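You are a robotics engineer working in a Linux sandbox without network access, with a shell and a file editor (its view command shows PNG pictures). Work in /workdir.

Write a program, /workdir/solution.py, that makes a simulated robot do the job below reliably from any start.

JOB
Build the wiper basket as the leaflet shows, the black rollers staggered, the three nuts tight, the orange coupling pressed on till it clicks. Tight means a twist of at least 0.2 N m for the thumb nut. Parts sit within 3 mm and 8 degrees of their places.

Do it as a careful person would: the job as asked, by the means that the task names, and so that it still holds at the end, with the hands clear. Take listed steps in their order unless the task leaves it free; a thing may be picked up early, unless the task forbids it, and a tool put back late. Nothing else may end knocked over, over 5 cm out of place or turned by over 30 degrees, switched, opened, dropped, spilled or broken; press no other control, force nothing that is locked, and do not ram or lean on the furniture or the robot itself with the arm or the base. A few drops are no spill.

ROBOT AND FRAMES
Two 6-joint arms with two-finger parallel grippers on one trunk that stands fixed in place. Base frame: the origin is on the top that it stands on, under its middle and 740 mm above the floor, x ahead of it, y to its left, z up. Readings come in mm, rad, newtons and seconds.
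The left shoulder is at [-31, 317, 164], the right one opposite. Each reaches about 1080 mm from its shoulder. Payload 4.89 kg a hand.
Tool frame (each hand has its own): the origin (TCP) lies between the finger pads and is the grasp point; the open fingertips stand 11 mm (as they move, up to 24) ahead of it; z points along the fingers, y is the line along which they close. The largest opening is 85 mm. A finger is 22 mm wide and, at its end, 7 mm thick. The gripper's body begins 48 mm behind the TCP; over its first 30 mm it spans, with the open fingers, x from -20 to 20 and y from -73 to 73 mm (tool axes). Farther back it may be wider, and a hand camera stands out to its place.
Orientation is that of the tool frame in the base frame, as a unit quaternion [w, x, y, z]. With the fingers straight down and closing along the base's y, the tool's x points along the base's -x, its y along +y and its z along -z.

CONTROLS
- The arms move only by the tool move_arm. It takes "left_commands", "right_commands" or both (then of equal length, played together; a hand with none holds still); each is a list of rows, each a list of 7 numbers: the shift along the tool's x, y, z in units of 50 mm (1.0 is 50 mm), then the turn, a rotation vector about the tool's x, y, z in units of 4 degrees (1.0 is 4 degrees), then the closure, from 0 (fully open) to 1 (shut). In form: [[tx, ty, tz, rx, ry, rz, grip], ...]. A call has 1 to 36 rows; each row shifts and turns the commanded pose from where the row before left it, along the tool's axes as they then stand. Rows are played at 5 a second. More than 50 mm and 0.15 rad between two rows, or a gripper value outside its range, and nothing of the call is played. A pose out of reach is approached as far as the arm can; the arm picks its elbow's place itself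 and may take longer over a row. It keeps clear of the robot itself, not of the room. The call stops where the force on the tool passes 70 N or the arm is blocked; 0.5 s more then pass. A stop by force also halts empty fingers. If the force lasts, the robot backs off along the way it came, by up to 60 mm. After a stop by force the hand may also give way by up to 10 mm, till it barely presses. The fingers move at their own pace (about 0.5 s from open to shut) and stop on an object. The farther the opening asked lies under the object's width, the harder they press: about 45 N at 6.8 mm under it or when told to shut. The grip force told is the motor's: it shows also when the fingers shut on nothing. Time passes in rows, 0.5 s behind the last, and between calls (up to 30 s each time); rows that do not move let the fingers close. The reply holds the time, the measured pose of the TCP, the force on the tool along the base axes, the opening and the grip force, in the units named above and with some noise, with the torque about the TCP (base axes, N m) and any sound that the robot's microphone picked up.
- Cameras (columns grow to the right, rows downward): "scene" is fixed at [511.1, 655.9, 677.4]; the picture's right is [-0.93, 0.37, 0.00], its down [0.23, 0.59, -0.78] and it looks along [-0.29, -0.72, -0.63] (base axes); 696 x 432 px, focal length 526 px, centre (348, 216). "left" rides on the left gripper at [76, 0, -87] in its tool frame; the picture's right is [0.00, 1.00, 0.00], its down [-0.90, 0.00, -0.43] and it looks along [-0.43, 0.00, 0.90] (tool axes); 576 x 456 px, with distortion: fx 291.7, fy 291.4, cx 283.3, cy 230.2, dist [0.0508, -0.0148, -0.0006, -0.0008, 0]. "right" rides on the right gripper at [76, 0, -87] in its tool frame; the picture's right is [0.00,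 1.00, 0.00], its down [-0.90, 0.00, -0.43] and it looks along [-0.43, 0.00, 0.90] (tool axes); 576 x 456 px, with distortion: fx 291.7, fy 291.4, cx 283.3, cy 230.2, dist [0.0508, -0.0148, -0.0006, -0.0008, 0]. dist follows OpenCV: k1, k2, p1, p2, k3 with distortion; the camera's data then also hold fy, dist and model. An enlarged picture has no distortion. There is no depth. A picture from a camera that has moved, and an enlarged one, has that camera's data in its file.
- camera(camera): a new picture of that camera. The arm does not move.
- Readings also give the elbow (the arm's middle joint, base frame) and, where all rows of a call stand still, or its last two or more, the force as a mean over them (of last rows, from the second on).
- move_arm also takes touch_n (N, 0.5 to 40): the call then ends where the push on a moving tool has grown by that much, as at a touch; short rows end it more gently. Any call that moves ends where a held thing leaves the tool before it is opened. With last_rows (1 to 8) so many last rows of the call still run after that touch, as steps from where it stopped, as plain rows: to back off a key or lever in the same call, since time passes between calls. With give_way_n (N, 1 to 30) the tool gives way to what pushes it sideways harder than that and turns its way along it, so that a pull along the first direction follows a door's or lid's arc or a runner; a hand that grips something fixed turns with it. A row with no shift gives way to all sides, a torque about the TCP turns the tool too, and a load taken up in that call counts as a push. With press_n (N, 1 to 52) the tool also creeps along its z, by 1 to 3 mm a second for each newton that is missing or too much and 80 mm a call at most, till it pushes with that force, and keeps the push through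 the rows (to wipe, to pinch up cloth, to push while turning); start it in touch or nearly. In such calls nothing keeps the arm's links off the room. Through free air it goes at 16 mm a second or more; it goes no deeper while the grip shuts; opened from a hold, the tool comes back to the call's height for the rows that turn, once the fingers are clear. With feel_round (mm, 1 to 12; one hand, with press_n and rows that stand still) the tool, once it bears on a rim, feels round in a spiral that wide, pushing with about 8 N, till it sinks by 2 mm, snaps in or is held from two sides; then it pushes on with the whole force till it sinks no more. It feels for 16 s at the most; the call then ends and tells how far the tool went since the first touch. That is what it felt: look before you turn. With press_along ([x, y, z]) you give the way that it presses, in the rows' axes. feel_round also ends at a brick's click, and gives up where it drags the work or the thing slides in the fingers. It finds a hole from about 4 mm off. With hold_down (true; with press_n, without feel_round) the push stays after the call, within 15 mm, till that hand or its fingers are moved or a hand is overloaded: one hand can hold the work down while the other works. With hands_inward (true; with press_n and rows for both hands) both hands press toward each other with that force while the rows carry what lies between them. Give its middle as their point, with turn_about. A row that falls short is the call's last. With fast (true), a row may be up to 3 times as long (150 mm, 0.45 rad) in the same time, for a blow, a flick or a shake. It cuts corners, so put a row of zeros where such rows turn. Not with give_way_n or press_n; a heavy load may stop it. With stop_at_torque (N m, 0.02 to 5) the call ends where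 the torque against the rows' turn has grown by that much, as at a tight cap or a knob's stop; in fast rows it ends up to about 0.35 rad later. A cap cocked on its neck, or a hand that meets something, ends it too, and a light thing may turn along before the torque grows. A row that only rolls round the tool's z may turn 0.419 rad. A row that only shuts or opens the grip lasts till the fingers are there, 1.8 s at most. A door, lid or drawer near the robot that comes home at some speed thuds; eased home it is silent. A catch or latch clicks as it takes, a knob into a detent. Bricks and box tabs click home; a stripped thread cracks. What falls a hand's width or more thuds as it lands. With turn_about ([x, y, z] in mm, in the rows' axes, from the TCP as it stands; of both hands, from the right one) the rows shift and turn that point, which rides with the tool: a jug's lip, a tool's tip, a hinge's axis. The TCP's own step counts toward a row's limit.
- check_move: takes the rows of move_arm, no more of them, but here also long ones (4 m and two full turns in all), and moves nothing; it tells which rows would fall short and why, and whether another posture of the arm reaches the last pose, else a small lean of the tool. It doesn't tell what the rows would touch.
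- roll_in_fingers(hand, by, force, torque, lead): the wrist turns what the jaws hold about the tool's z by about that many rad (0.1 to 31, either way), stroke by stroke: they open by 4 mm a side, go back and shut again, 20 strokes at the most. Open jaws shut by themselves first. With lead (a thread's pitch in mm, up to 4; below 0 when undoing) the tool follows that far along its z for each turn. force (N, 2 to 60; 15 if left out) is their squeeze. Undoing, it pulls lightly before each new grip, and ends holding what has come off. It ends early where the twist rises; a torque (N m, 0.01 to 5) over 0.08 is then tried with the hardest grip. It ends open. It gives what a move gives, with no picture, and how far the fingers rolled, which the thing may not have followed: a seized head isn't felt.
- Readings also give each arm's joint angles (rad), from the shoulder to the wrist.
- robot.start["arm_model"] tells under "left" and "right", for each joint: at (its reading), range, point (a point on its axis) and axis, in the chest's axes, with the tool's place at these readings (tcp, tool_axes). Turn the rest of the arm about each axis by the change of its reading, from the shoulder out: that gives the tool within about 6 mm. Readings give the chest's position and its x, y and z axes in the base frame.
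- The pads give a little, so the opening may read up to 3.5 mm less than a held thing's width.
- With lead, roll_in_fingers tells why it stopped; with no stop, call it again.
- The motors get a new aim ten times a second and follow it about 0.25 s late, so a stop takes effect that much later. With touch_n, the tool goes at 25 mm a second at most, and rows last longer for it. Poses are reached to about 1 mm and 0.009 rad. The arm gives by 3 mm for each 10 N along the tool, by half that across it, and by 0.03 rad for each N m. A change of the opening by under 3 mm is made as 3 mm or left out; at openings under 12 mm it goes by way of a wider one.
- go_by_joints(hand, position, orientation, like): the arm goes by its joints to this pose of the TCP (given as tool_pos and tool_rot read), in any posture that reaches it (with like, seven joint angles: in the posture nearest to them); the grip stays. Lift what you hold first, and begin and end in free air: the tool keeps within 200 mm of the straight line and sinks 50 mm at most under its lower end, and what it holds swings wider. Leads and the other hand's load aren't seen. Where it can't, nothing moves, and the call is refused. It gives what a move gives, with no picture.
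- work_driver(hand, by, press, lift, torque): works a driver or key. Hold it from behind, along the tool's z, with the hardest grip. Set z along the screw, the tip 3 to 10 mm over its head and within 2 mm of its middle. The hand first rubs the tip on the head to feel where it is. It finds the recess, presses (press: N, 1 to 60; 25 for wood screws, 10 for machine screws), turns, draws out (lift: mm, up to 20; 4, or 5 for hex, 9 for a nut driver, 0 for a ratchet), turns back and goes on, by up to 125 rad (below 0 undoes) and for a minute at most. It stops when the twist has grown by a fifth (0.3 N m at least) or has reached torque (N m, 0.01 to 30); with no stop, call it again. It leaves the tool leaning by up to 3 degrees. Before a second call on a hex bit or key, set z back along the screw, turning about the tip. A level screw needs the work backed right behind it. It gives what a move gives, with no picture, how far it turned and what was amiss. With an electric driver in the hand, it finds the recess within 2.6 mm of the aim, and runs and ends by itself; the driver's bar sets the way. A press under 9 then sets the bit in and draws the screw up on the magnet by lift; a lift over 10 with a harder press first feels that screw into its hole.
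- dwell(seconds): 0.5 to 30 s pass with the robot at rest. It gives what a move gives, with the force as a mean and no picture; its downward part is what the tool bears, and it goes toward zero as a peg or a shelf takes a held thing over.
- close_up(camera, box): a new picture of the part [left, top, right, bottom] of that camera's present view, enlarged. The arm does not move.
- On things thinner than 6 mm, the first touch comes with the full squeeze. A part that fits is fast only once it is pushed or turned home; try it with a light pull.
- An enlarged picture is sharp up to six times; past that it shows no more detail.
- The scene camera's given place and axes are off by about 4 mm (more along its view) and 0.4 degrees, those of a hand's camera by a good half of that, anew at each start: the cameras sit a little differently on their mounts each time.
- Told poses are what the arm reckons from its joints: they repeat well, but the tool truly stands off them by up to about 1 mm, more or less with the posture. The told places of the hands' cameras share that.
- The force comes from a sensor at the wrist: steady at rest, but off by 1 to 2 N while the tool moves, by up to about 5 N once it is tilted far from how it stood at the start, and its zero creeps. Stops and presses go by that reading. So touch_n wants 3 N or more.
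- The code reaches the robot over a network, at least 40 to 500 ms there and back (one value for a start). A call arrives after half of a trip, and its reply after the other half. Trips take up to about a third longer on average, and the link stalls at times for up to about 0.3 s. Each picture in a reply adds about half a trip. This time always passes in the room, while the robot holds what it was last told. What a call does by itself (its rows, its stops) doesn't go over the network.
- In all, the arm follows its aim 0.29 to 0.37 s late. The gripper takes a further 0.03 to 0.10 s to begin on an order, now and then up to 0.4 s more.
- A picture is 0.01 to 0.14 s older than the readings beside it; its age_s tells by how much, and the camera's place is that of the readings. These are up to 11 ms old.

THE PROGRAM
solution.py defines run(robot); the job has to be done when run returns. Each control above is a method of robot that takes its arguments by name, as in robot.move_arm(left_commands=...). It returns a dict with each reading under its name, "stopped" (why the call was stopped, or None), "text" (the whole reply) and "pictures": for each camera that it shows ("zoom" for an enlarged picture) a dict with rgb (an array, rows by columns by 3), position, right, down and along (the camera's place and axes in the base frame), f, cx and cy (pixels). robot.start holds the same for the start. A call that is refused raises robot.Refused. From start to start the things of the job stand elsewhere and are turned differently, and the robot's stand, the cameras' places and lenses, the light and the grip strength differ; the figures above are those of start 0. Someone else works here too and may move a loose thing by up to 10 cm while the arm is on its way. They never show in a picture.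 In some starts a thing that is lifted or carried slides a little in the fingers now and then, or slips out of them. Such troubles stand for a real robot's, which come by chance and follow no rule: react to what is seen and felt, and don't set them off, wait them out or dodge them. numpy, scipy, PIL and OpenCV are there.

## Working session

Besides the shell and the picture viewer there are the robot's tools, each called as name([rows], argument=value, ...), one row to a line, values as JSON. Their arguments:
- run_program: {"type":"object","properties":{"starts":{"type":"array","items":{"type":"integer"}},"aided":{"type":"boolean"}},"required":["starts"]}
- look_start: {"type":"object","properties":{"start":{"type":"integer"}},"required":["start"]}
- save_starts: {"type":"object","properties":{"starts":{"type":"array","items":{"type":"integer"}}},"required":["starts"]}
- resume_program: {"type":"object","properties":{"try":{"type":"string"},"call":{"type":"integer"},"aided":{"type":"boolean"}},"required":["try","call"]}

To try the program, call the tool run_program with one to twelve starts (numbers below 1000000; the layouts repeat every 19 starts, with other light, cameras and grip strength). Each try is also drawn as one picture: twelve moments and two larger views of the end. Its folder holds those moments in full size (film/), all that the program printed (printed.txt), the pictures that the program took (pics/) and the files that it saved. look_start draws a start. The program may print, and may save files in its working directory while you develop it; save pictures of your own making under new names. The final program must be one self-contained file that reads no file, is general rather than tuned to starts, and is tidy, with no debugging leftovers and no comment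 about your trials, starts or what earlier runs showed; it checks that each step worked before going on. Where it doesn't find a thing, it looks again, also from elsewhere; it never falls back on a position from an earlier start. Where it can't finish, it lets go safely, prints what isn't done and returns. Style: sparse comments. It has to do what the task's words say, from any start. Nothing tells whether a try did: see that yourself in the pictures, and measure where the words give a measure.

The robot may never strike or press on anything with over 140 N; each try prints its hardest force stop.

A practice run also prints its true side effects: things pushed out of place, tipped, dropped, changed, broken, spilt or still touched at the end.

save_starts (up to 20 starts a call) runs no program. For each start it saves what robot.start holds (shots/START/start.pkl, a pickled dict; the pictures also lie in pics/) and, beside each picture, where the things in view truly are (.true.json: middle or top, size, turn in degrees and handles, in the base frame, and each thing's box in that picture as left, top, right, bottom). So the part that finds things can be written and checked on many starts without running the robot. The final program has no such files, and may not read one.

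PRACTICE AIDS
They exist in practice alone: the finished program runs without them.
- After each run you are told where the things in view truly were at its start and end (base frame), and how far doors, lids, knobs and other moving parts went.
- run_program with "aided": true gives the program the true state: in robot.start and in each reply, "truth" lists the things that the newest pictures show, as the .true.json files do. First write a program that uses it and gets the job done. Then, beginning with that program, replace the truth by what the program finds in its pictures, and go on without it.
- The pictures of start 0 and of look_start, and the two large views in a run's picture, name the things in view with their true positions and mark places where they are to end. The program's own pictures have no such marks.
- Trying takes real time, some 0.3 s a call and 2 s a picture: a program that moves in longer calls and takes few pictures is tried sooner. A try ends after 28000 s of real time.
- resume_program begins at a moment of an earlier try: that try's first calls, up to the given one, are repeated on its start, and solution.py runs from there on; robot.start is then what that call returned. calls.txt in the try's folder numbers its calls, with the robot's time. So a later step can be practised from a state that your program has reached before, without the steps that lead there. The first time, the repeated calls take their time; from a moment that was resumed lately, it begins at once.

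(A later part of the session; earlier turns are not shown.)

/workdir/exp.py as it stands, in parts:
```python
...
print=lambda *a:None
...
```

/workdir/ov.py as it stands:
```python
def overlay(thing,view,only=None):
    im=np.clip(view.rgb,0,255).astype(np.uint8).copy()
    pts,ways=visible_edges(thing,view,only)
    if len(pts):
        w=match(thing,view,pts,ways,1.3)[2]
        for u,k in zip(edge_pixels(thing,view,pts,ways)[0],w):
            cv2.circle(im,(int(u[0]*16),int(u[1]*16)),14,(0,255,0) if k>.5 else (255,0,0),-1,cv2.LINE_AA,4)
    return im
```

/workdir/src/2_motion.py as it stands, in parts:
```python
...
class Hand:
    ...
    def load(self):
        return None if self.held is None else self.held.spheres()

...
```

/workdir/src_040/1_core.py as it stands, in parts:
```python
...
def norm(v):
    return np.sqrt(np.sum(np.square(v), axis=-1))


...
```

```bash
cd /workdir; cat > t20.py <<'E'
import pickle,numpy as np,glob
np.set_printoptions(precision=1,suppress=True,linewidth=200)
for m in range(4):
  for s in (215,219,212,50,61,56,55,6,10,1,4,9):
    if s%4!=m: continue
    try: O=pickle.load(open(f'runs/041_start{s}/out.pkl','rb'))
    except Exception as e: print(s,'none'); continue
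    print('== start',s,'mode',m,O[0]['name'],'tilt',round(O[0]['pose'][4]*57.3),'yaw',round(O[0]['pose'][3]*57.3))
    for t in O:
        def rel(x):
            if x[0] is None or x[1] is None: return '-'
            return '%s t%s'%(np.array(x[0][0])-np.array(x[1][0]),x[0][1])
        print(' o%.1f'%np.linalg.norm(t['o']),'d1',t['d1'],'f1',t['f1'].round(0),rel(t['t1']),'| d2 %.1f'%t['d2'][2],'f2 %.0f'%t['f2'][2],rel(t['t2']),'f3 %.0f'%t['f3'][2],t['txt'][:0])
E
python3 t20.py | cut -c1-150 | head -170
```

```text
== start 212 mode 0 left tilt -29 yaw 40
 o0.0 d1 [ 0.4 -0.1  7.3] f1 [-0. -0.  0.] [ 0.  0. 28.] t0 | d2 5.9 f2 15 [ 0.  0. 27.] t1 f3 0 
 o1.4 d1 [-0.3  0.5 13.7] f1 [-0. -0.  0.] [-2.  3. 35.] t1 | d2 12.5 f2 13 [-2.  3. 35.] t2 f3 -2 
 o0.7 d1 [-0.2  0.1  7. ] f1 [-0. -0. -0.] [ 0.  0. 28.] t3 | d2 5.6 f2 14 [ 0.  0. 27.] t3 f3 -0 
 o1.4 d1 [-0.3  0.5  7.1] f1 [-1.  1. -0.] [-1.  0. 28.] t4 | d2 5.8 f2 13 [-1.  0. 27.] t4 f3 -1 
 o0.0 d1 [-0.2  0.   7.2] f1 [ 0.  0. -0.] [ 0.  0. 28.] t2 | d2 6.1 f2 13 [ 0.  0. 27.] t2 f3 -1 
 o2.1 d1 [-0.4 -0.4  7.8] f1 [0. 0. 1.] [ 1.  1. 29.] t5 | d2 6.8 f2 13 [ 1.  1. 27.] t5 f3 -1 
 o0.0 d1 [0.1 0.5 7.6] f1 [-1.  0. -1.] [ 0.  1. 29.] t3 | d2 6.3 f2 14 [ 0.  1. 27.] t2 f3 -1 
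 o1.4 d1 [0.2 0.5 7.9] f1 [-0. -0. -3.] [-2. -2. 30.] t13 | d2 7.4 f2 14 [-2. -2. 29.] t14 f3 -1 
 o0.7 d1 [ 0.7 -0.3  7.4] f1 [ 0. -1.  0.] [ 0.  0. 28.] t2 | d2 6.3 f2 12 [ 0.  0. 27.] t2 f3 -1 
 o1.4 d1 [ 0.2  0.5 13.4] f1 [-1. -0.  0.] [ 1. -1. 35.] t4 | d2 6.1 f2 9 [ 1.  1. 28.] t2 f3 -0 
 o0.0 d1 [0.1 0.1 7.6] f1 [0. 0. 0.] [ 0.  0. 29.] t1 | d2 6.0 f2 14 [ 0.  0. 27.] t1 f3 -1 
 o2.1 d1 [ 0.7  0.  14.3] f1 [-0. -0.  0.] [ 3.  0. 35.] t1 | d2 13.2 f2 12 [ 4.  0. 35.] t4 f3 -1 
 o0.0 d1 [ 0.3 -0.2  7.5] f1 [-0. -1. -0.] [ 0.  0. 28.] t1 | d2 6.3 f2 13 [ 0.  0. 27.] t0 f3 -1 
 o1.4 d1 [-0.1  0.  14.8] f1 [-0. -0.  1.] [-3.  0. 36.] t4 | d2 12.5 f2 12 [-5. -1. 34.] t9 f3 -1 
 o0.7 d1 [-0.3 -0.4  8.1] f1 [-0. -0. -1.] [ 0. -1. 28.] t1 | d2 6.9 f2 12 [ 0. -1. 27.] t1 f3 -1 
 o1.4 d1 [ 0.1 -0.1  7.3] f1 [-3.  1.  1.] [ 0. -1. 28.] t1 | d2 6.4 f2 13 [ 0. -1. 27.] t1 f3 -1 
== start 56 mode 0 right tilt -12 yaw -160
 o0.0 d1 [-0.3  0.   7.7] f1 [ 0. -0.  0.] [ 0.  0. 29.] t1 | d2 6.5 f2 13 [ 0.  0. 27.] t0 f3 -0 
 o1.4 d1 [ 0.4 -0.   6.8] f1 [-0. -0.  0.] [ 1.  1. 28.] t3 | d2 5.6 f2 13 [ 1.  1. 27.] t3 f3 -1 
 o0.7 d1 [-0.4  0.2  7.7] f1 [-0. -0.  1.] [ 0.  0. 29.] t1 | d2 6.6 f2 13 [ 0.  0. 27.] t1 f3 -1 
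 o1.4 d1 [0.4 1.  7.5] f1 [1. 1. 1.] [ 0.  0. 29.] t1 | d2 6.2 f2 13 [ 0.  0. 27.] t1 f3 -0 
 o0.0 d1 [ 0.3 -0.1  7.6] f1 [-0. -0.  1.] [ 0.  0. 29.] t0 | d2 6.6 f2 13 [ 0.  0. 28.] t0 f3 -0 
 o2.1 d1 [ 0.1  0.2 12.8] f1 [-0.  0. -0.] [ 0.  2. 34.] t2 | d2 6.6 f2 10 [ 0.  1. 28.] t3 f3 -0 
 o0.0 d1 [-0.1  0.4  7.5] f1 [-0. -0.  0.] [ 0.  0. 29.] t1 | d2 6.2 f2 13 [ 0.  0. 27.] t1 f3 -0 
 o1.4 d1 [ 0.6 -0.4  7.3] f1 [ 1. -0. -1.] [ 0.  1. 29.] t2 | d2 6.1 f2 13 [ 0.  1. 27.] t2 f3 -1 
 o0.7 d1 [0.1 0.8 8.2] f1 [ 0.  0. -0.] [ 0.  1. 28.] t2 | d2 6.8 f2 13 [ 0.  1. 27.] t2 f3 -1 
 o1.4 d1 [-0.2 -0.   7.6] f1 [-0. -0.  0.] [ 0.  1. 29.] t2 | d2 6.3 f2 13 [ 0.  1. 27.] t2 f3 -0 
 o0.0 d1 [0.5 0.8 8. ] f1 [-1.  0.  0.] [ 0.  1. 29.] t2 | d2 6.8 f2 13 [ 0.  1. 27.] t3 f3 -0 
 o2.1 d1 [0.5 0.5 7.8] f1 [ 2.  3. -0.] [-1.  0. 28.] t5 | d2 7.0 f2 12 [-1.  0. 28.] t5 f3 -1 
 o0.0 d1 [0.4 0.3 7.6] f1 [ 0.  1. -0.] [ 0.  1. 28.] t2 | d2 6.5 f2 13 [ 0.  1. 27.] t2 f3 -0 
 o1.4 d1 [-0.8  0.5  7.5] f1 [-0. -0.  1.] [ 1.  1. 28.] t4 | d2 6.2 f2 13 [ 1.  1. 27.] t4 f3 -0 
 o0.7 d1 [0.1 0.5 6.7] f1 [-0.  2. -0.] [ 0.  0. 28.] t1 | d2 5.9 f2 13 [ 0.  0. 27.] t1 f3 -0 
 o1.4 d1 [-0.3  0.5  7.6] f1 [-0.  0.  0.] [ 1.  1. 28.] t5 | d2 6.7 f2 12 [ 1.  1. 28.] t5 f3 -1 
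== start 4 mode 0 left tilt -1 yaw 140
 o0.0 d1 [ 0.4 -0.2  7.2] f1 [ 1. -0. -1.] [ 0.  0. 28.] t1 | d2 6.1 f2 13 [ 0.  0. 27.] t1 f3 -1 
 o1.4 d1 [ 1.  -0.3  7.2] f1 [ 3. -1. -0.] [ 0.  0. 28.] t2 | d2 6.1 f2 13 [ 0.  0. 27.] t2 f3 -1 
 o0.7 d1 [-0.4 -0.4  7.2] f1 [-0.  1.  0.] [ 0.  0. 29.] t0 | d2 5.9 f2 13 [ 0.  0. 27.] t1 f3 -0 
 o1.4 d1 [-0.5 -0.4  7.1] f1 [-1. -1. -2.] [ 0.  0. 28.] t1 | d2 5.9 f2 13 [ 0.  0. 27.] t1 f3 -1 
 o0.0 d1 [-0.1  0.2  7. ] f1 [ 1. -0. -0.] [ 0.  0. 28.] t2 | d2 5.9 f2 13 [ 0.  0. 27.] t1 f3 -1 
 o2.1 d1 [ 0.1 -0.7  7.7] f1 [ 3. -1.  1.] [-1.  2. 29.] t8 | d2 7.4 f2 13 [-1.  2. 28.] t8 f3 -0 
 o0.0 d1 [-0.3  0.2  7.3] f1 [ 3. -1. -0.] [ 0.  1. 29.] t3 | d2 5.7 f2 13 [ 0.  1. 27.] t2 f3 -1 
 o1.4 d1 [-0.3 -1.1  6.2] f1 [ 0.  0. -0.] [ 0.  1. 28.] t2 | d2 5.1 f2 13 [ 0.  0. 27.] t1 f3 -0 
 o0.7 d1 [-0.1 -0.1  7.2] f1 [-0.  1.  1.] [ 0.  0. 29.] t2 | d2 6.5 f2 13 [ 0.  0. 28.] t2 f3 -1 
 o1.4 d1 [ 1.1 -0.2  7.3] f1 [ 0.  1. -1.] [ 0.  0. 28.] t1 | d2 5.8 f2 14 [ 0.  0. 27.] t1 f3 -0 
 o0.0 d1 [0.5 0.2 6.9] f1 [ 1. -0. -0.] [ 0.  0. 28.] t1 | d2 5.6 f2 14 [ 0.  0. 27.] t1 f3 -0 
 o2.1 d1 [0.5 0.2 7.4] f1 [ 4. -1.  0.] [-1.  1. 29.] t7 | d2 6.0 f2 12 [-1.  1. 28.] t7 f3 -1 
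 o0.0 d1 [ 0.1 -0.2  6.7] f1 [2. 0. 0.] [ 0.  0. 29.] t1 | d2 5.4 f2 13 [ 0.  0. 27.] t1 f3 -1 
 o1.4 d1 [-0.1  0.6  6.7] f1 [2. 0. 0.] [ 1.  0. 29.] t3 | d2 5.1 f2 14 [ 1.  0. 27.] t4 f3 -0 
 o0.7 d1 [-0.6  0.2  6.9] f1 [-0.  0. -0.] [ 0.  0. 28.] t1 | d2 5.8 f2 14 [ 0.  0. 27.] t1 f3 -0 
 o1.4 d1 [ 0.4 -0.2  7.3] f1 [-0. -1.  1.] [-1.  1. 29.] t4 | d2 6.2 f2 13 [-1.  0. 27.] t4 f3 -0 
== start 61 mode 1 right tilt 0 yaw -140
 o0.0 d1 [0.1 0.2 7.5] f1 [ 1. -1. -0.] [ 0.  0. 28.] t1 | d2 5.7 f2 12 [ 0.  0. 27.] t1 f3 -0 
 o1.4 d1 [-0.4  0.7  7.2] f1 [-1. -0. -1.] [ 0.  0. 28.] t3 | d2 3.6 f2 9 [ 0.  0. 25.] t2 f3 -5 
== start 1 mode 1 right tilt 0 yaw 170
 o0.0 d1 [0.7 0.4 7.3] f1 [ 0. -0. -0.] [ 0.  0. 28.] t0 | d2 5.5 f2 12 [ 0.  0. 27.] t0 f3 -1 
 o1.4 d1 [-0.7  0.6  7.5] f1 [-0. -1.  1.] [ 0.  0. 29.] t0 | d2 5.5 f2 10 [ 0.  0. 27.] t0 f3 -1 
 o0.7 d1 [ 0.1 -0.1  7.1] f1 [-0. -0. -1.] [ 0.  0. 28.] t0 | d2 5.4 f2 12 [ 0.  0. 27.] t0 f3 -1 
 o1.4 d1 [-0.4 -0.   7.7] f1 [ 1. -1.  1.] [ 0.  0. 29.] t1 | d2 5.7 f2 13 [ 1.  0. 27.] t1 f3 0 
 o0.0 d1 [-0.   0.1  7.5] f1 [-0.  1.  0.] [ 0.  0. 28.] t0 | d2 6.0 f2 12 [ 0.  0. 27.] t0 f3 -1 
 o2.1 d1 [ 0.9 -0.2  7.1] f1 [0. 1. 0.] [-1.  1. 29.] t4 | d2 5.3 f2 11 [-1.  0. 27.] t4 f3 -1 
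 o0.0 d1 [0.1 0.1 7.4] f1 [ 0. -0.  0.] [ 0.  1. 29.] t1 | d2 5.7 f2 11 [ 0.  1. 27.] t1 f3 -1 
 o1.4 d1 [ 0.4 -0.4  7.6] f1 [-0. -1. -0.] [-2.  0. 28.] t5 | d2 5.4 f2 12 [-1.  0. 27.] t5 f3 0 
 o0.7 d1 [-0.1  0.3  7.4] f1 [ 0. -0. -0.] [-1.  0. 28.] t4 | d2 5.8 f2 11 [-1.  0. 27.] t4 f3 -1 
 o1.4 d1 [-0.6  0.2  6.9] f1 [0. 0. 1.] [ 0.  0. 28.] t1 | d2 5.1 f2 13 [ 1.  0. 27.] t1 f3 -0 
 o0.0 d1 [ 0.3 -0.   7.2] f1 [-0.  0.  0.] [ 0.  0. 28.] t0 | d2 5.5 f2 11 [ 0.  1. 27.] t1 f3 -1 
 o2.1 d1 [0.9 0.5 7.3] f1 [ 0.  0. -0.] [-1.  0. 28.] t4 | d2 5.6 f2 12 [-1.  0. 27.] t4 f3 -1 
 o0.0 d1 [0.4 0.1 7.3] f1 [-0.  0.  0.] [ 0.  0. 29.] t1 | d2 5.4 f2 12 [ 0.  0. 27.] t0 f3 0 
 o1.4 d1 [0.1 0.7 7.5] f1 [ 0.  1. -0.] [ 0.  0. 28.] t0 | d2 5.9 f2 11 [ 0.  0. 27.] t0 f3 -1 
 o0.7 d1 [ 0.3 -0.   7.4] f1 [-0.  1.  0.] [ 0.  0. 28.] t0 | d2 5.7 f2 11 [ 0.  0. 27.] t0 f3 -1 
 o1.4 d1 [0.1 0.1 7.2] f1 [ 2. -1. -0.] [-1.  0. 28.] t4 | d2 5.6 f2 11 [-1.  0. 27.] t4 f3 -1 
== start 9 mode 1 right tilt 0 yaw -150
 o0.0 d1 [0.1 0.4 7.1] f1 [ 0. -0.  0.] [ 0.  0. 29.] t0 | d2 5.4 f2 12 [ 0.  0. 27.] t0 f3 -1 
 o1.4 d1 [ 0.4 -0.3  7.5] f1 [ 0. -0. -0.] [ 0.  0. 28.] t0 | d2 5.5 f2 11 [ 0.  0. 27.] t0 f3 -1 
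 o0.7 d1 [0.4 0.  7.2] f1 [ 1. -1. -0.] [-1. -1. 28.] t3 | d2 5.2 f2 12 [-1. -1. 27.] t3 f3 -1 
 o1.4 d1 [0.1 0.3 7.1] f1 [ 0.  2. -0.] [ 0. -1. 28.] t2 | d2 5.5 f2 12 [ 0.  0. 27.] t2 f3 -1 
 o0.0 d1 [ 0.2 -0.   7.8] f1 [-0. -0.  0.] [ 0.  0. 29.] t1 | d2 6.0 f2 12 [ 0.  0. 27.] t1 f3 -1 
 o2.1 d1 [-0.6  0.8 11.4] f1 [-4.  2.  2.] [ 0.  0. 33.] t2 | d2 5.9 f2 11 [ 0. -1. 27.] t2 f3 -1 
 o0.0 d1 [ 0.2 -0.2  7.4] f1 [0. 0. 1.] [ 0.  0. 28.] t1 | d2 6.0 f2 12 [ 1.  0. 27.] t1 f3 -1 
 o1.4 d1 [0.4 1.1 7.1] f1 [-1.  0.  0.] [ 1.  0. 28.] t3 | d2 5.5 f2 13 [ 1.  0. 27.] t3 f3 0 
 o0.7 d1 [-0.4 -0.   7.2] f1 [ 0.  1. -0.] [ 0.  0. 28.] t1 | d2 5.3 f2 11 [ 1.  0. 27.] t2 f3 -0 
 o1.4 d1 [ 0.7 -0.6  7.1] f1 [ 0. -1. -0.] [-1.  0. 28.] t3 | d2 3.7 f2 10 [ 0. -1. 25.] t2 f3 -5 
== start 50 mode 2 right tilt -12 yaw 150
 o0.0 d1 [-0.4 -0.1  7.3] f1 [ 1.  1. -0.] [ 0.  0. 28.] t0 | d2 6.8 f2 10 [ 0.  0. 28.] t0 f3 -1 
 o1.4 d1 [-0.2  0.7  7.6] f1 [-0.  0.  0.] [ 0.  0. 29.] t1 | d2 6.8 f2 11 [ 0.  0. 28.] t2 f3 -0 
 o0.7 d1 [0.3 0.2 7.6] f1 [1. 0. 1.] [-1.  0. 29.] t0 | d2 6.8 f2 11 [ 0.  0. 28.] t0 f3 0 
 o1.4 d1 [-0.4  0.6  7.4] f1 [ 0.  0. -1.] [ 1.  0. 28.] t2 | d2 6.6 f2 10 [ 1. -1. 27.] t2 f3 -0 
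 o0.0 d1 [ 0.2 -0.1  7.4] f1 [-0.  0. -0.] [ 0.  0. 28.] t0 | d2 6.8 f2 10 [ 0.  0. 28.] t0 f3 -0 
 o2.1 d1 [-0.3  0.2 13.7] f1 [1. 1. 1.] [-2. -1. 34.] t0 | d2 7.3 f2 11 [ 0.  0. 28.] t1 f3 0 
 o0.0 d1 [-0.1 -0.   7.5] f1 [ 1. -0. -1.] [ 0.  0. 28.] t0 | d2 6.6 f2 11 [ 0.  0. 27.] t0 f3 -0 
 o1.4 d1 [1.1 0.5 7.7] f1 [ 3.  0. -0.] [ 0.  0. 28.] t1 | d2 7.3 f2 11 [ 0.  0. 28.] t1 f3 0 
 o0.7 d1 [0.  0.2 7.7] f1 [-0.  0. -0.] [ 0.  0. 28.] t0 | d2 6.9 f2 11 [ 0.  0. 28.] t0 f3 -1 
 o1.4 d1 [-0.  -0.1 11.3] f1 [ 0. -3.  2.] [ 0.  1. 32.] t1 | d2 7.0 f2 10 [ 0.  0. 28.] t1 f3 -0 
 o0.0 d1 [-0.  -0.1  7.8] f1 [1. 1. 1.] [ 0.  0. 29.] t0 | d2 7.1 f2 11 [ 0.  0. 28.] t0 f3 -0 
 o2.1 d1 [ 0.8 -0.8  7.6] f1 [2. 1. 0.] [-1.  1. 29.] t5 | d2 6.9 f2 12 [-1.  0. 28.] t5 f3 0 
 o0.0 d1 [0.1 0.1 7.9] f1 [-0. -1.  0.] [ 0.  0. 29.] t0 | d2 7.4 f2 11 [ 0.  0. 28.] t0 f3 -1 
 o1.4 d1 [ 0.1 -0.6  7.3] f1 [-1.  0.  0.] [ 0.  0. 29.] t2 | d2 6.6 f2 11 [ 0.  0. 28.] t2 f3 -1 
 o0.7 d1 [ 0.4 -0.6  7.4] f1 [-0. -0.  0.] [ 1. -1. 29.] t2 | d2 6.9 f2 11 [ 1.  0. 28.] t2 f3 -0 
 o1.4 d1 [-1.2  0.4  7.7] f1 [-0. -0.  1.] [ 0.  0. 29.] t1 | d2 6.8 f2 11 [ 0.  0. 28.] t1 f3 0 
== start 6 mode 2 right tilt -22 yaw -170
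 o0.0 d1 [1.1 0.4 7.2] f1 [0. 1. 0.] [ 1.  0. 29.] t1 | d2 5.6 f2 13 [ 0.  0. 27.] t1 f3 -1 
 o1.4 d1 [0.9 0.3 6.8] f1 [-1. -0. -1.] [ 0.  0. 28.] t1 | d2 5.5 f2 13 [ 0.  0. 27.] t1 f3 -1 
 o0.7 d1 [ 0.5 -0.6  7. ] f1 [0. 0. 0.] [ 0.  1. 28.] t1 | d2 5.9 f2 12 [ 0.  0. 27.] t1 f3 -1 
 o1.4 d1 [ 0.7 -0.1  9.1] f1 [ 0. -2. -2.] [ 0.  0. 30.] t1 | d2 5.9 f2 14 [ 0.  0. 27.] t1 f3 -1 
 o0.0 d1 [0.1 0.4 7.2] f1 [0. 0. 0.] [ 0.  0. 28.] t1 | d2 6.0 f2 14 [ 1.  0. 27.] t1 f3 0 
 o2.1 d1 [1.3 1.4 7.1] f1 [0. 3. 0.] [-1.  0. 29.] t3 | d2 6.0 f2 13 [-1.  0. 27.] t3 f3 -1 
 o0.0 d1 [-0.1 -0.4  6.5] f1 [-0.  0.  1.] [ 0.  0. 28.] t1 | d2 5.4 f2 13 [ 0.  0. 27.] t1 f3 -1 
 o1.4 d1 [-0.3 -0.2  7. ] f1 [-0.  1. -1.] [-1.  0. 28.] t3 | d2 5.3 f2 13 [ 0.  0. 27.] t1 f3 -2 
 o0.7 d1 [ 0.5  0.6 11. ] f1 [-1.  3.  0.] [ 2.  0. 28.] t4 | d2 9.6 f2 13 [ 1.  0. 27.] t4 f3 -1 
 o1.4 d1 [-0.8 -0.1 11.9] f1 [ 0. -0.  0.] [ 1.  0. 28.] t4 | d2 10.6 f2 14 [ 1.  0. 27.] t5 f3 -1 
 o0.0 d1 [ 0.1 -0.8 13.6] f1 [-1.  0. -0.] [ 0. -3. 35.] t2 | d2 5.5 f2 12 [ 1.  0. 28.] t1 f3 -1 
 o2.1 d1 [-0.1  0.2  9.2] f1 [-1.  3. -2.] [ 1.  0. 31.] t2 | d2 5.8 f2 13 [ 1.  0. 27.] t3 f3 -0 
 o0.0 d1 [0.9 0.  7.2] f1 [-0.  0. -0.] [ 0.  0. 28.] t1 | d2 6.1 f2 12 [ 0.  0. 27.] t0 f3 -1 
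 o1.4 d1 [ 0.2 -0.2  6.9] f1 [-0. -0.  0.] [ 1.  0. 28.] t3 | d2 5.7 f2 13 [ 1.  0. 27.] t3 f3 -1 
 o0.7 d1 [0.  0.5 6.6] f1 [ 0.  2. -1.] [ 0.  0. 28.] t0 | d2 5.6 f2 13 [ 0.  0. 27.] t0 f3 -1 
 o1.4 d1 [-0.   1.   6.9] f1 [0. 5. 0.] [ 0.  0. 29.] t1 | d2 5.8 f2 11 [ 0.  0. 27.] t1 f3 -1 
== start 10 mode 2 left tilt -22 yaw 160
 o0.0 d1 [ 0.1 -0.2  7.4] f1 [-1. -1. -1.] [ 1.  0. 28.] t0 | d2 6.5 f2 10 [ 0.  0. 28.] t0 f3 -1 
 o1.4 d1 [ 0.6 -0.7  6.8] f1 [-1. -2. -0.] [ 0.  0. 28.] t2 | d2 5.8 f2 11 [ 0.  0. 28.] t2 f3 -1 
 o0.7 d1 [ 0.1 -0.1  7. ] f1 [-0. -1.  0.] [ 0.  0. 29.] t0 | d2 6.2 f2 11 [ 1.  0. 28.] t0 f3 -1 
 o1.4 d1 [ 0.  -1.2  7.1] f1 [-0. -1.  0.] [ 0.  0. 28.] t2 | d2 6.4 f2 10 [ 0.  0. 28.] t2 f3 -1 
 o0.0 d1 [0.3 0.1 7.4] f1 [0. 1. 1.] [ 1.  0. 29.] t1 | d2 6.4 f2 11 [ 0.  0. 28.] t1 f3 -1 
 o2.1 d1 [ 0.1 -0.9  6.8] f1 [ 0. -0. -0.] [ 0.  1. 28.] t2 | d2 6.0 f2 11 [ 0.  1. 28.] t2 f3 -1 
 o0.0 d1 [ 0.2 -0.   7.8] f1 [-0.  0.  0.] [ 0.  0. 29.] t0 | d2 7.2 f2 10 [ 0.  0. 28.] t1 f3 -1 
 o1.4 d1 [-0.2  0.6  7.3] f1 [-0. -0.  1.] [ 1.  0. 29.] t2 | d2 6.5 f2 11 [ 1.  0. 28.] t3 f3 -1 
 o0.7 d1 [ 0.4 -0.1  7.3] f1 [ 0. -0.  0.] [ 0.  0. 28.] t1 | d2 6.8 f2 11 [ 0.  0. 28.] t1 f3 -2 
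 o1.4 d1 [-0.   0.4  7. ] f1 [-0. -1.  0.] [ 1.  0. 28.] t4 | d2 6.4 f2 11 [ 1.  0. 28.] t5 f3 -0 
 o0.0 d1 [-0.4  0.1  7.8] f1 [ 2. -2.  1.] [ 0.  0. 28.] t0 | d2 7.1 f2 12 [ 0.  0. 28.] t0 f3 -1 
 o2.1 d1 [ 0.7 -1.3  6.9] f1 [ 1. -1. -1.] [-1.  1. 28.] t4 | d2 6.4 f2 10 [-1.  1. 28.] t4 f3 -1 
 o0.0 d1 [0.2 0.1 7.3] f1 [-0. -0.  0.] [ 0.  0. 28.] t0 | d2 6.8 f2 11 [ 0.  0. 28.] t0 f3 -1 
 o1.4 d1 [0.4 0.5 7.6] f1 [-0.  1.  1.] [ 1.  0. 29.] t3 | d2 7.1 f2 11 [ 1.  0. 28.] t3 f3 -1 
 o0.7 d1 [0.5 0.2 7.9] f1 [-2.  1.  2.] [ 1.  0. 29.] t1 | d2 7.2 f2 10 [ 0.  0. 28.] t2 f3 -0 
 o1.4 d1 [0.2 0.2 7.3] f1 [-0.  0.  0.] [ 1.  0. 28.] t3 | d2 6.7 f2 11 [ 1.  0. 28.] t3 f3 -1 
== start 215 mode 3 right tilt -22 yaw -160
 o0.0 d1 [0.7 0.2 7.1] f1 [-0. -0.  1.] [ 0.  0. 28.] t0 | d2 6.6 f2 8 [ 0.  0. 28.] t1 f3 -0 
 o1.4 d1 [-0.6 -0.4  7.2] f1 [-3. -0.  1.] [ 0.  0. 29.] t1 | d2 6.8 f2 7 [ 0.  1. 28.] t2 f3 -1 
 o0.7 d1 [-0.9  0.1  7.2] f1 [-1.  0. -1.] [ 0.  0. 28.] t0 | d2 6.9 f2 7 [ 1.  0. 28.] t0 f3 -1 
 o1.4 d1 [0.1 0.4 7.2] f1 [-0.  0.  1.] [ 0.  0. 29.] t0 | d2 6.7 f2 8 [ 0.  0. 28.] t0 f3 -0 
 o0.0 d1 [-0.1  0.1  6.9] f1 [ 0. -0.  0.] [ 0.  0. 28.] t0 | d2 6.9 f2 7 [ 0.  0. 28.] t0 f3 -1 
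 o2.1 d1 [-0.9 -0.4  7.2] f1 [-0. -1. -0.] [ 1.  0. 29.] t2 | d2 6.7 f2 7 [ 0.  0. 28.] t2 f3 -1 
 o0.0 d1 [0.2 0.1 7.1] f1 [ 0.  0. -0.] [ 0.  0. 29.] t0 | d2 6.7 f2 7 [ 0.  0. 28.] t0 f3 -0 
 o1.4 d1 [0.4 0.5 7.7] f1 [0. 0. 1.] [ 0.  0. 28.] t1 | d2 7.3 f2 8 [ 0.  0. 28.] t1 f3 0 
 o0.7 d1 [-0.5  0.4  7. ] f1 [ 0. -0. -0.] [ 0.  0. 28.] t0 | d2 6.5 f2 8 [ 0.  0. 28.] t0 f3 0 
 o1.4 d1 [ 0.2 -0.4  8.7] f1 [0. 0. 0.] [ 0.  0. 29.] t0 | d2 8.3 f2 8 [ 0.  0. 28.] t0 f3 0 
 o0.0 d1 [-0.3  0.   7.3] f1 [ 1.  0. -0.] [ 0.  0. 29.] t0 | d2 6.9 f2 8 [ 0.  0. 28.] t1 f3 -1 
 o2.1 d1 [-0.3 -0.9  8.8] f1 [ 0. -2. -3.] [ 0.  0. 30.] t1 | d2 6.7 f2 8 [ 1.  1. 28.] t1 f3 -1 
== start 219 mode 3 left tilt -22 yaw 160
 o0.0 d1 [-0.1 -0.5  7.2] f1 [-0. -0. -1.] [ 0.  0. 28.] t0 | d2 6.3 f2 8 [ 0.  0. 28.] t0 f3 -1 
 o1.4 d1 [ 1.2 -0.8  6.6] f1 [ 0. -0. -1.] [ 0.  0. 28.] t1 | d2 6.0 f2 8 [ 0.  0. 28.] t0 f3 -0 
 o0.7 d1 [-0.1 -0.2  7.3] f1 [0. 0. 1.] [ 0.  0. 28.] t0 | d2 6.5 f2 8 [ 0.  0. 28.] t0 f3 0 
 o1.4 d1 [-0.4 -0.2  6.9] f1 [ 0. -0.  1.] [ 0.  0. 29.] t3 | d2 6.2 f2 8 [ 1.  0. 28.] t4 f3 -1 
 o0.0 d1 [0.1 0.2 7.4] f1 [1. 0. 0.] [ 0.  0. 28.] t0 | d2 7.4 f2 7 [ 0.  0. 28.] t0 f3 -1 
 o2.1 d1 [-0.3  1.  12.5] f1 [-2.  4.  2.] [ 0.  0. 34.] t1 | d2 6.7 f2 0 [ 0.  0. 28.] t1 f3 -1 
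 o0.0 d1 [0.1 0.1 7.1] f1 [-0.  1. -0.] [ 0.  0. 28.] t1 | d2 7.0 f2 7 [ 0.  0. 28.] t1 f3 -1 
 o1.4 d1 [-0.1 -0.7  6.9] f1 [-1.  0.  0.] [ 0.  0. 28.] t1 | d2 5.9 f2 8 [ 0.  0. 28.] t1 f3 -0 
 o0.7 d1 [ 0.5 -0.2  8.9] f1 [ 1.  2. -3.] [-1.  0. 30.] t1 | d2 6.2 f2 8 [ 1.  0. 28.] t1 f3 -0 
 o1.4 d1 [ 0.5 -0.6  6.7] f1 [-1.  1. -1.] [ 0.  0. 28.] t0 | d2 6.2 f2 7 [-1.  0. 28.] t1 f3 -1 
 o0.0 d1 [ 0.4 -0.1  7. ] f1 [ 0. -0.  1.] [ 1.  0. 28.] t1 | d2 6.4 f2 8 [ 0.  0. 28.] t0 f3 -1 
 o2.1 d1 [-0.5 -0.2  6.9] f1 [-0.  1.  0.] [ 0.  0. 28.] t3 | d2 6.6 f2 8 [ 1.  0. 28.] t3 f3 -0 
== start 55 mode 3 right tilt -12 yaw -130
 o0.0 d1 [ 0.3 -0.4  7.7] f1 [-0.  1.  0.] [ 0.  0. 29.] t0 | d2 6.7 f2 7 [ 0.  0. 28.] t1 f3 -1 
 o1.4 d1 [-0.3  0.1  7.2] f1 [-0.  2.  0.] [ 0.  0. 29.] t0 | d2 6.4 f2 7 [-1. -1. 28.] t0 f3 -0 
 o0.7 d1 [-0.2 -0.2  7. ] f1 [ 1. -0.  1.] [ 0.  0. 29.] t0 | d2 6.5 f2 8 [ 0.  0. 28.] t0 f3 0 
 o1.4 d1 [ 0.1 -0.3  7.6] f1 [ 0. -0. -0.] [ 1.  1. 28.] t4 | d2 7.3 f2 7 [ 1.  1. 28.] t4 f3 -1 
 o0.0 d1 [0.1 0.5 7.3] f1 [ 0. -1.  0.] [ 0.  0. 29.] t0 | d2 6.5 f2 8 [ 0.  0. 28.] t1 f3 -0 
 o2.1 d1 [-0.1  1.1  7.7] f1 [-0.  3. -0.] [ 0.  0. 28.] t2 | d2 7.3 f2 8 [ 0.  0. 28.] t1 f3 -1 
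 o0.0 d1 [-0.1 -0.1  7.6] f1 [-0.  0.  0.] [ 0.  0. 29.] t0 | d2 7.1 f2 8 [ 0.  1. 28.] t1 f3 -0 
 o1.4 d1 [-0.5  0.4  8.9] f1 [-1. -0. -3.] [ 0.  0. 30.] t1 | d2 6.9 f2 8 [ 0.  0. 28.] t0 f3 -0 
 o0.7 d1 [0.4 0.2 7.8] f1 [-1.  1.  1.] [ 0.  0. 29.] t1 | d2 7.2 f2 8 [ 0.  0. 28.] t2 f3 -0 
 o1.4 d1 [1.1 0.3 7.4] f1 [ 3.  1. -0.] [ 0.  0. 28.] t0 | d2 7.1 f2 7 [ 0.  0. 28.] t0 f3 -1 
```

```bash
cd /workdir; grep -nE "held|TRIAL|ready|basket" runs/041_start6/log.txt | cut -c1-170 | sed -n '8,80p'; sed -n 325,430p src/6_job.py
```

```text
30:167 TRIAL 0 [1.1 0.4 7.2] [0.6 0.4 5.6] [-0.2 -1.8 12.7] [0.0 0.6 -0.6] 
32:170 ready [-169.8 -21.9]
33:170  held 0.92 1 [-0.2 -0.0 0.3] [-0.8 -0.0 -0.3] #16
34:170  basket 0.88 [-0.5 -0.7 -0.3] -1.14 [-0.2 0.2] #17
36:186 TRIAL 1.40 [0.9 0.3 6.8] [0.9 0.4 5.5] [-0.1 -2.9 12.8] [-0.1 -0.1 -0.9] 
38:188 ready [-170.2 -21.4]
39:188  held 0.91 1 [0.4 -0.3 -0.3] [1.1 -0.0 0.4] #18
40:188  basket 0.91 [-0.5 0.9 0.0] 1.13 [-0.2 -0.1] #19
42:204 TRIAL 0.70 [0.5 -0.6 7.0] [0.7 -0.1 5.9] [-1.7 -4.5 12.4] [0.4 -0.4 -1.3] 
44:207 ready [-170.2 -22.6]
45:207  held 0.91 1 [0.3 0.4 0.0] [0.8 0.0 0.3] #20
46:207  basket 0.91 [0.1 0.2 0.0] 0.12 [-0.1 -0.3] #21
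48:222 TRIAL 1.40 [0.7 -0.1 9.1] [1.0 -0.4 5.9] [-0.2 -6.1 13.6] [-0.5 0.5 -0.6] 
50:225 ready [-169.9 -23.3]
51:225  held 0.93 1 [-0.2 -0.1 0.1] [-0.1 0.0 -0.0] #22
52:225  basket 0.91 [0.2 -0.0 -0.2] -0.25 [-0.1 -0.5] #23
54:240 TRIAL 0 [0.1 0.4 7.2] [0.3 0.4 6.0] [-2.4 0.9 13.7] [0.9 -0.2 0.0] 
56:243 ready [-170.0 -22.5]
57:243  held 0.91 1 [-0.3 -0.2 -0.3] [-0.3 -0.0 -0.1] #24
58:243  basket 0.89 [-0.2 -1.0 0.3] -0.26 [-0.2 -0.1] #25
60:258 TRIAL 2.10 [1.3 1.4 7.1] [1.1 0.9 6.0] [2.2 7.0 12.8] [0.6 -0.3 -1.0] 
62:261 ready [-169.7 -22.6]
63:261  held 0.96 1 [0.7 0.2 0.3] [2.6 0.0 1.2] #26
64:261  basket 0.88 [0.5 0.9 0.0] 0.42 [0.0 -0.9] #27
66:277 TRIAL 0 [-0.1 -0.4 6.5] [0.5 -0.1 5.4] [-2.5 -1.3 12.9] [0.4 0.1 -1.2] 
68:280 ready [-170.0 -25.4]
69:280  held 0.88 1 [0.1 0.4 -0.3] [-0.4 0.0 -0.2] #28
70:280  basket 0.87 [0.3 -0.7 0.0] -0.81 [-0.3 0.0] #29
72:295 TRIAL 1.40 [-0.3 -0.2 7.0] [0.7 0.2 5.3] [-1.8 -1.5 13.1] [0.3 0.8 -1.6] 
74:298 ready [-169.9 -25.3]
75:298  held 0.71 6 [2.8 -0.2 -3.2] [3.9 -0.0 2.0] #30
76:298  basket 0.90 [-0.5 0.3 -0.2] -0.00 [0.8 -1.5] #31
78:313 TRIAL 0.70 [0.5 0.6 11.0] [0.5 0.2 9.6] [-0.2 4.7 13.3] [0.5 -0.5 -0.8] 
80:316 ready [-170.1 -29.3]
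81:316  held 0.78 1 [0.4 -0.0 -1.3] [-0.3 0.0 -0.2] #32
82:316  basket 0.92 [0.3 0.1 0.3] 0.86 [-0.7 1.6] #33
84:329 TRIAL 1.40 [-0.8 -0.1 11.9] [0.1 -0.2 10.6] [-4.8 -2.2 13.6] [-0.1 0.0 -0.7] 
86:332 ready [-169.6 -29.0]
87:332  held 0.95 3 [-3.3 -0.2 4.0] [-3.5 0.0 -1.8] #34
88:332  basket 0.90 [0.2 -0.1 0.1] -0.89 [0.1 -2.8] #35
90:346 TRIAL 0 [0.1 -0.8 13.6] [0.8 0.7 5.5] [0.0 2.0 12.3] [1.0 0.6 -0.9] 
92:349 ready [-170.2 -25.5]
93:349  held 0.85 2 [0.1 -0.1 -0.6] [-0.6 0.0 -0.3] #36
94:349  basket 0.87 [-0.1 -0.7 -0.4] -0.35 [-0.2 -0.0] #37
96:364 TRIAL 2.10 [-0.1 0.2 9.2] [-0.0 1.4 5.8] [-5.1 5.3 13.4] [0.9 0.1 -0.2] 
98:366 ready [-170.4 -24.3]
99:366  held 0.84 2 [-0.4 -0.1 -0.3] [-2.2 -0.0 -0.9] #38
100:366  basket 0.90 [0.3 0.9 0.1] 1.05 [-0.3 -0.2] #39
102:382 TRIAL 0 [0.9 0.0 7.2] [0.8 -0.1 6.1] [-0.8 -1.6 11.9] [-0.1 0.2 -1.1] 
104:385 ready [-170.0 -21.8]
105:385  held 0.94 1 [0.4 0.1 -0.0] [0.0 -0.0 0.0] #40
106:385  basket 0.91 [-0.6 -0.2 0.1] 0.01 [-0.2 -0.1] #41
108:400 TRIAL 1.40 [0.2 -0.2 6.9] [0.5 0.0 5.7] [-2.3 -2.1 12.6] [0.7 -0.9 -1.4] 
110:403 ready [-170.0 -22.0]
111:403  held 0.87 1 [-0.3 0.0 0.1] [-2.9 -0.0 -1.1] #42
112:403  basket 0.86 [0.8 -0.8 0.0] -0.81 [-0.3 0.2] #43
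114:419 TRIAL 0.70 [0.0 0.5 6.6] [-0.1 0.8 5.6] [-2.6 1.4 13.5] [-0.1 0.5 -0.9] 
116:422 ready [-170.0 -18.6]
117:422  held 0.88 1 [0.2 0.2 0.1] [0.0 0.0 0.0] #44
118:422  basket 0.85 [-0.4 -0.0 -0.2] -0.20 [-0.3 -0.0] #45
120:437 TRIAL 1.40 [-0.0 1.0 6.9] [-0.1 1.0 5.8] [-1.6 6.8 11.4] [0.4 0.1 -1.2] 
        sight = chain(thing.middle(), hovers[:, :3] + tool_axes(hovers) @ CAMERA_AT, 10, 12)[:, 1:]
        hidden = gap_to_posts(sight, MAST_POSTS + self.basket.posts()) < 0
        cost = hand.effort(hovers, slack) + 50 * np.abs(grasps[:, 4]) + 25 * hidden
        verdicts, chosen = {}, []
        for grasp in grasps[[i for i in np.argsort(cost) if slack[i] > 1]]:
            key = tuple(grasp[4 if thing.plumb() and thing.kind != 'plate' else 3:])
            if key not in verdicts:
                verdicts[key] = suits(hand, thing.within(grasp[:3], tool_axes(grasp)))
            if verdicts[key]:
                chosen.append(grasp[3:])
            if len(chosen) == 12 or chosen and len(verdicts) > 5:
                break
        return np.array(chosen)

    def choose(self, kind, suits):
        """A part of this kind, a hand and ways of taking it; places where a pick has failed come last."""
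        def cost(thing):
            misses = sum(norm(thing.middle() - place) < 15 for place in self.missed)
            return norm(thing.origin - self.basket.origin) + 500 * misses

        things = sorted((thing for thing in self.room.things if thing.kind == kind), key=cost)
        for test in (suits, rights_to(0), rights_to(PI / 2), rights_to(PI)):
            for thing in things:
                hands = sorted(self.hands, key=lambda hand: -hand.side * (thing.origin[1] + 70 * self.side_of(kind)))
                for hand in hands[::-1] if self.tries in (3, 5) else hands:
                    for either_end in [True, True] if 'roller' in kind and not thing.plumb() else [False]:
                        if either_end:
                            thing.flip()
                        ways = self.best_grips(hand, thing, test)
                        if len(ways):
                            return hand, thing, ways
        raise Trouble(f'no {kind} is in reach' if things else f'no {kind} is to be seen')

    def pick(self, hand, thing, ways):
        """Takes the thing, unless a close look shows that it rests otherwise than was thought."""
        kind, width = thing.kind, GRIP[thing.kind][0]
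        self.missed.append(thing.middle())
        self.room.other(hand).park()
        hand.shape(width + CLEAR)
        _, hovers, slack = self.grips(hand, thing, *ways.T)
        i = hand.travel_to_best(hovers, slack, 100 * np.roll(np.arange(len(ways)), 4 * max(self.tries - 1, 0)))
        note('hover', hand.name, kind, thing.origin[:2], ways[i] / DEG, slack[i])
        view = hand.look(thing.bounds(14))
        seen = Thing(kind, thing.origin, thing.axes)
        fit = measure(seen, view, spin=kind == 'plate')
        if fit < 0.72:
            fit, seen = max((fit + 0.02, seen), likeliest_rest(thing, view), key=lambda entry: entry[0])
        note(' seen', fit, seen.middle() - thing.middle(), seen.axes[:, 2], pic=(view, seen))
        if fit < 0.5:
            raise Trouble(f'the {kind} is not where it was')
        as_thought = seen.plumb() == thing.plumb() and seen.axes[:, 2] @ thing.axes[:, 2] > 0.97
        yaw, tilt = ways[i] + [0 if thing.plumb() else wrap(seen.azimuth() - thing.azimuth()), 0]
        thing.origin, thing.axes = seen.origin, seen.axes
        grasp, hover, slack = (way[0] for way in self.grips(hand, thing, [yaw], [tilt]))
        if not as_thought or slack < -2:
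            self.missed.pop()
            return
        grasp, hover = hand.near(grasp), hand.near(hover)
        with hand.dip([hover], width + CLEAR):
            hand.line_up(hover + 0.3 * (grasp - hover))
            hand.approach(grasp)
            hand.grip(width)
            self.room.things.remove(thing)
            self.missed.pop()
            hand.held = thing.within(hand.position, hand.axes)
            hand.held.origin[1] = 0

    def set_aside(self, hand, suits):
        """Puts the held part, as near to upright as it goes, on a free spot where a better grip can be had."""
        room, kind, lean = self.room, hand.held.kind, least_lean(hand.held)
        spots = grid(140, 331, -240, 241, 20.0).reshape(-1, 3)
        posts = MAST_POSTS + [post for thing in room.things + [self.basket] for post in thing.posts()]
        free = gap_to_posts(np.c_[spots + 2 * UP, np.full(len(spots), RADIUS[kind])][:, None], posts)
        cost = (norm(spots - self.basket.origin - [60, 0, 0]) + 0.3 * norm(spots - hand.position)
                + 6 * np.maximum(65 - free, 0))

        for spot in spots[[i for i in np.argsort(cost) if free[i] > 30]][:60]:
            paths = np.array([putting(hand.held, spot, lift, YAWS, lean) for lift in (60, 30, 3)])
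            slack = room.slack(hand, paths, hand.gap + CLEAR).min(0)
            if lean:
                for tilt in (-52 * DEG, 36 * DEG):
                    regrips = np.array([[*spot[:2], 30, yaw, tilt] for yaw in YAWS])
                    slack = np.minimum(slack, room.slack(hand, [regrips, backed_off(regrips, 70)], 42).min(0))
            if slack.max() > 3 and (lean or any(len(self.best_grips(h, Thing(kind, spot), suits)) for h in self.hands)):
                break
        else:
            raise Trouble(f'there is no free spot for the {kind}')
        room.other(hand).park()
        yaw = YAWS[hand.travel_to_best(paths[0], slack)]
        note('aside', spot, yaw / DEG, lean / DEG, hand.pose[4] / DEG)
        self.find_held(hand)
        above, low, down = (hand.near(putting(hand.held, spot, lift, yaw, lean)) for lift in (60, 10, -6))
        with hand.dip([above], GRIP[kind][0] + CLEAR):
            hand.approach(low)
            hand.follow([down], pace=1, touch_n=3)
            thing, hand.held = hand.carried(), None
            note(' down', thing.origin - spot, hand.force)
            x, y, _ = thing.axes[:, 2 if abs(lean) == PI / 2 else 0]
            room.things.append(resting(kind, thing.middle(), abs(lean), np.arctan2(y, x)))

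    def fetch(self, kind, place, options):
        """Takes a part and brings it to one of the poses that options offers; gives the hand that holds it."""
        def suits(hand, held, spare=1):
            least, most = FITTING_TILTS[kind]
            return (hand is not barred and least < carrying(held, UP, 0)[4] / DEG < most
                    and options(hand, held)[1].max() > spare)
```

```bash
cd /workdir; cat off.py; cat dev.py; ls runs/040_start215 runs/040_start215/pics | tail -50; tail -75 runs/040_start215/calls.txt | cut -c1-170
```

```text
import sys,time,os
src=open('/workdir/solution.py').read(); exec(src)
def note(*a,pic=None): print(*map(fmt,a))
def ck(path): return restore(path,None)
WHY='t-foot t-trunk w-trunk t-fore floor mastposts pole shoulder fixed loose basket other'.split()


import pickle, os, glob, traceback
from PIL import Image
exec(open('/workdir/ov.py').read())
CLOCK=[0.0]; COUNT=[0]; CALLS=[0]; MOVES=[0]
def fmt(a):
    if isinstance(a,np.ndarray): return '['+' '.join(f'{x:.1f}' for x in a.ravel())+']'
    if isinstance(a,(float,np.floating)): return f'{a:.2f}'
    return str(a)
def note(*a,pic=None):
    tag=''
    if pic:
        COUNT[0]+=1; tag=f' #{COUNT[0]}'
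        Image.fromarray(overlay(pic[1],pic[0])).save(f'ov_{COUNT[0]:03d}.jpg',quality=90)
        v=dict(pic[0].__dict__); v['cache']={}; v['rgb']=np.uint8(v['rgb']); v['load']=v['load'] and (v['load'].kind,v['load'].origin,v['load'].axes)
        pickle.dump((v,pic[1].kind,pic[1].origin,pic[1].axes,getattr(pic[1],'fitted',None)),open(f'ov_{COUNT[0]:03d}.pkl','wb'))
    open('log.txt','a').write(f'{CLOCK[0]:.0f} '+' '.join(map(fmt,a))+tag+'\n')
class Proxy:
    def __init__(s,r): s.r=r; s.start=r.start; s.Refused=r.Refused
    def __getattr__(s,n):
        def f(**k):
            x=getattr(s.r,n)(**k); CLOCK[0]=x.get('clock',CLOCK[0]); CALLS[0]+=1
            if 'clock' in x: MOVES[0]=CALLS[0]
            new={k:v for k,v in x.items() if k not in s.start and k not in('stopped','text','pictures','truth') and 'mean force' not in k and 'joints allow' not in k}
            odd=[l for l in x['text'].split('\n') if not l.startswith(('left','right','clock','chest','stopped in','head pan'))] if n=='move_arm' else []
            st=str(x.get('stopped')); known='changed by as much' in st or 'torque' in st
            if known: note('   ! touch' if 'changed by as much' in st else '   ! torque')
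            elif x.get('stopped'): note('   !',n,st[:250])
            if odd: note('   !',odd)
            return x
        return f
CK=[0]
def checkpoint(job):
    class P(pickle.Pickler):
        def persistent_id(s,o):
            if isinstance(o,Proxy): return 'robot'
            if isinstance(o,type) and globals().get(o.__name__) is o and o.__name__ in('Job','Hand','Room','Thing','Basket','View'): return o.__name__
            if callable(o) and getattr(o,'__qualname__','').startswith('Job.'): return o.__qualname__
    P(open(f'ck_{CK[0]:02d}.pkl','wb')).dump(job); note(f'=== ck {CK[0]} call {CALLS[0]}/{MOVES[0]}', 'LOCATE' if job.lost else job.todo[0][0]); CK[0]+=1
def restore(path,robot):
    class U(pickle.Unpickler):
        def persistent_load(s,p): return robot if p=='robot' else eval(p)
    return U(open(path,'rb')).load()
_run,_Job=run,Job
def patch(job): pass
def run(robot):
    robot=Proxy(robot)
    try:
        if robot.start.get('clock',1)>0:
            job=restore('/workdir/'+open('/workdir/resume_'+os.getcwd().split('start')[-1].split('_')[0]+'.txt').read().strip(),robot); patch(job)
            job.work(); job.finish(); print('left',len(job.todo))
        else: _run(robot)
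    except Exception:
        note('FAILED',traceback.format_exc()[-900:]); print(traceback.format_exc()[-200:])
    note('END')
439_zoom.json
439_zoom.png
448_zoom.json
448_zoom.png
453_zoom.json
453_zoom.png
460_zoom.json
460_zoom.png
504_zoom.json
504_zoom.png
509_zoom.json
509_zoom.png
516_zoom.json
516_zoom.png
517_zoom.json
517_zoom.png
525_zoom.json
525_zoom.png
526_zoom.json
526_zoom.png
533_zoom.json
533_zoom.png
534_zoom.json
534_zoom.png
541_zoom.json
541_zoom.png
550_zoom.json
550_zoom.png
560_zoom.json
560_zoom.png
561_zoom.json
561_zoom.png
568_zoom.json
568_zoom.png
569_zoom.json
569_zoom.png
577_zoom.json
577_zoom.png
585_zoom.json
585_zoom.png
591_zoom.json
591_zoom.png
592_zoom.json
592_zoom.png
599_zoom.json
599_zoom.png
601_zoom.json
601_zoom.png
614_zoom.json
614_zoom.png
482 1200.7 s move_arm
483 1200.8 s close_up
484 1204.3 s move_arm
485 1206.5 s move_arm
486 1207.8 s move_arm
487 1209.2 s move_arm
488 1211.0 s move_arm
489 1218.3 s move_arm
490 1219.7 s move_arm
491 1223.6 s move_arm
492 1223.7 s close_up
493 1225.5 s move_arm
494 1226.7 s move_arm
495 1227.9 s move_arm
496 1229.1 s move_arm
497 1230.3 s move_arm
498 1233.5 s move_arm
499 1234.9 s move_arm
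500 1236.9 s move_arm
501 1240.9 s move_arm
502 1241.1 s close_up
503 1241.3 s close_up
504 1245.3 s move_arm
505 1246.5 s move_arm
506 1250.9 s move_arm
507 1252.1 s move_arm
508 1253.7 s move_arm
509 1255.2 s move_arm
510 1255.3 s close_up
511 1255.5 s close_up
512 1259.3 s move_arm
513 1260.5 s move_arm
514 1265.3 s move_arm
515 1266.5 s move_arm
516 1271.3 s move_arm
517 1275.9 s move_arm
518 1276.0 s close_up
519 1279.6 s move_arm
520 1283.0 s move_arm
521 1284.2 s move_arm
522 1285.6 s move_arm
523 1287.4 s move_arm
524 1294.2 s move_arm
525 1298.0 s move_arm
526 1298.1 s close_up
527 1299.9 s move_arm
528 1302.9 s move_arm
529 1304.3 s move_arm
530 1306.3 s move_arm
531 1310.4 s move_arm
532 1310.5 s close_up
533 1310.8 s close_up
534 1314.6 s move_arm
535 1315.8 s move_arm
536 1321.4 s move_arm
537 1322.6 s move_arm
538 1324.0 s move_arm
539 1325.6 s move_arm
540 1325.8 s close_up
541 1329.7 s move_arm
542 1329.9 s close_up
543 1333.6 s move_arm
544 1335.2 s move_arm
545 1336.4 s move_arm
546 1340.0 s move_arm
547 1341.7 s move_arm
548 1343.3 s move_arm
549 1344.9 s move_arm
550 1346.5 s move_arm
551 1348.1 s move_arm
552 1349.7 s move_arm
553 1351.5 s move_arm
554 1351.6 s close_up
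555 1355.3 s move_arm
556 1359.4 s move_arm
```

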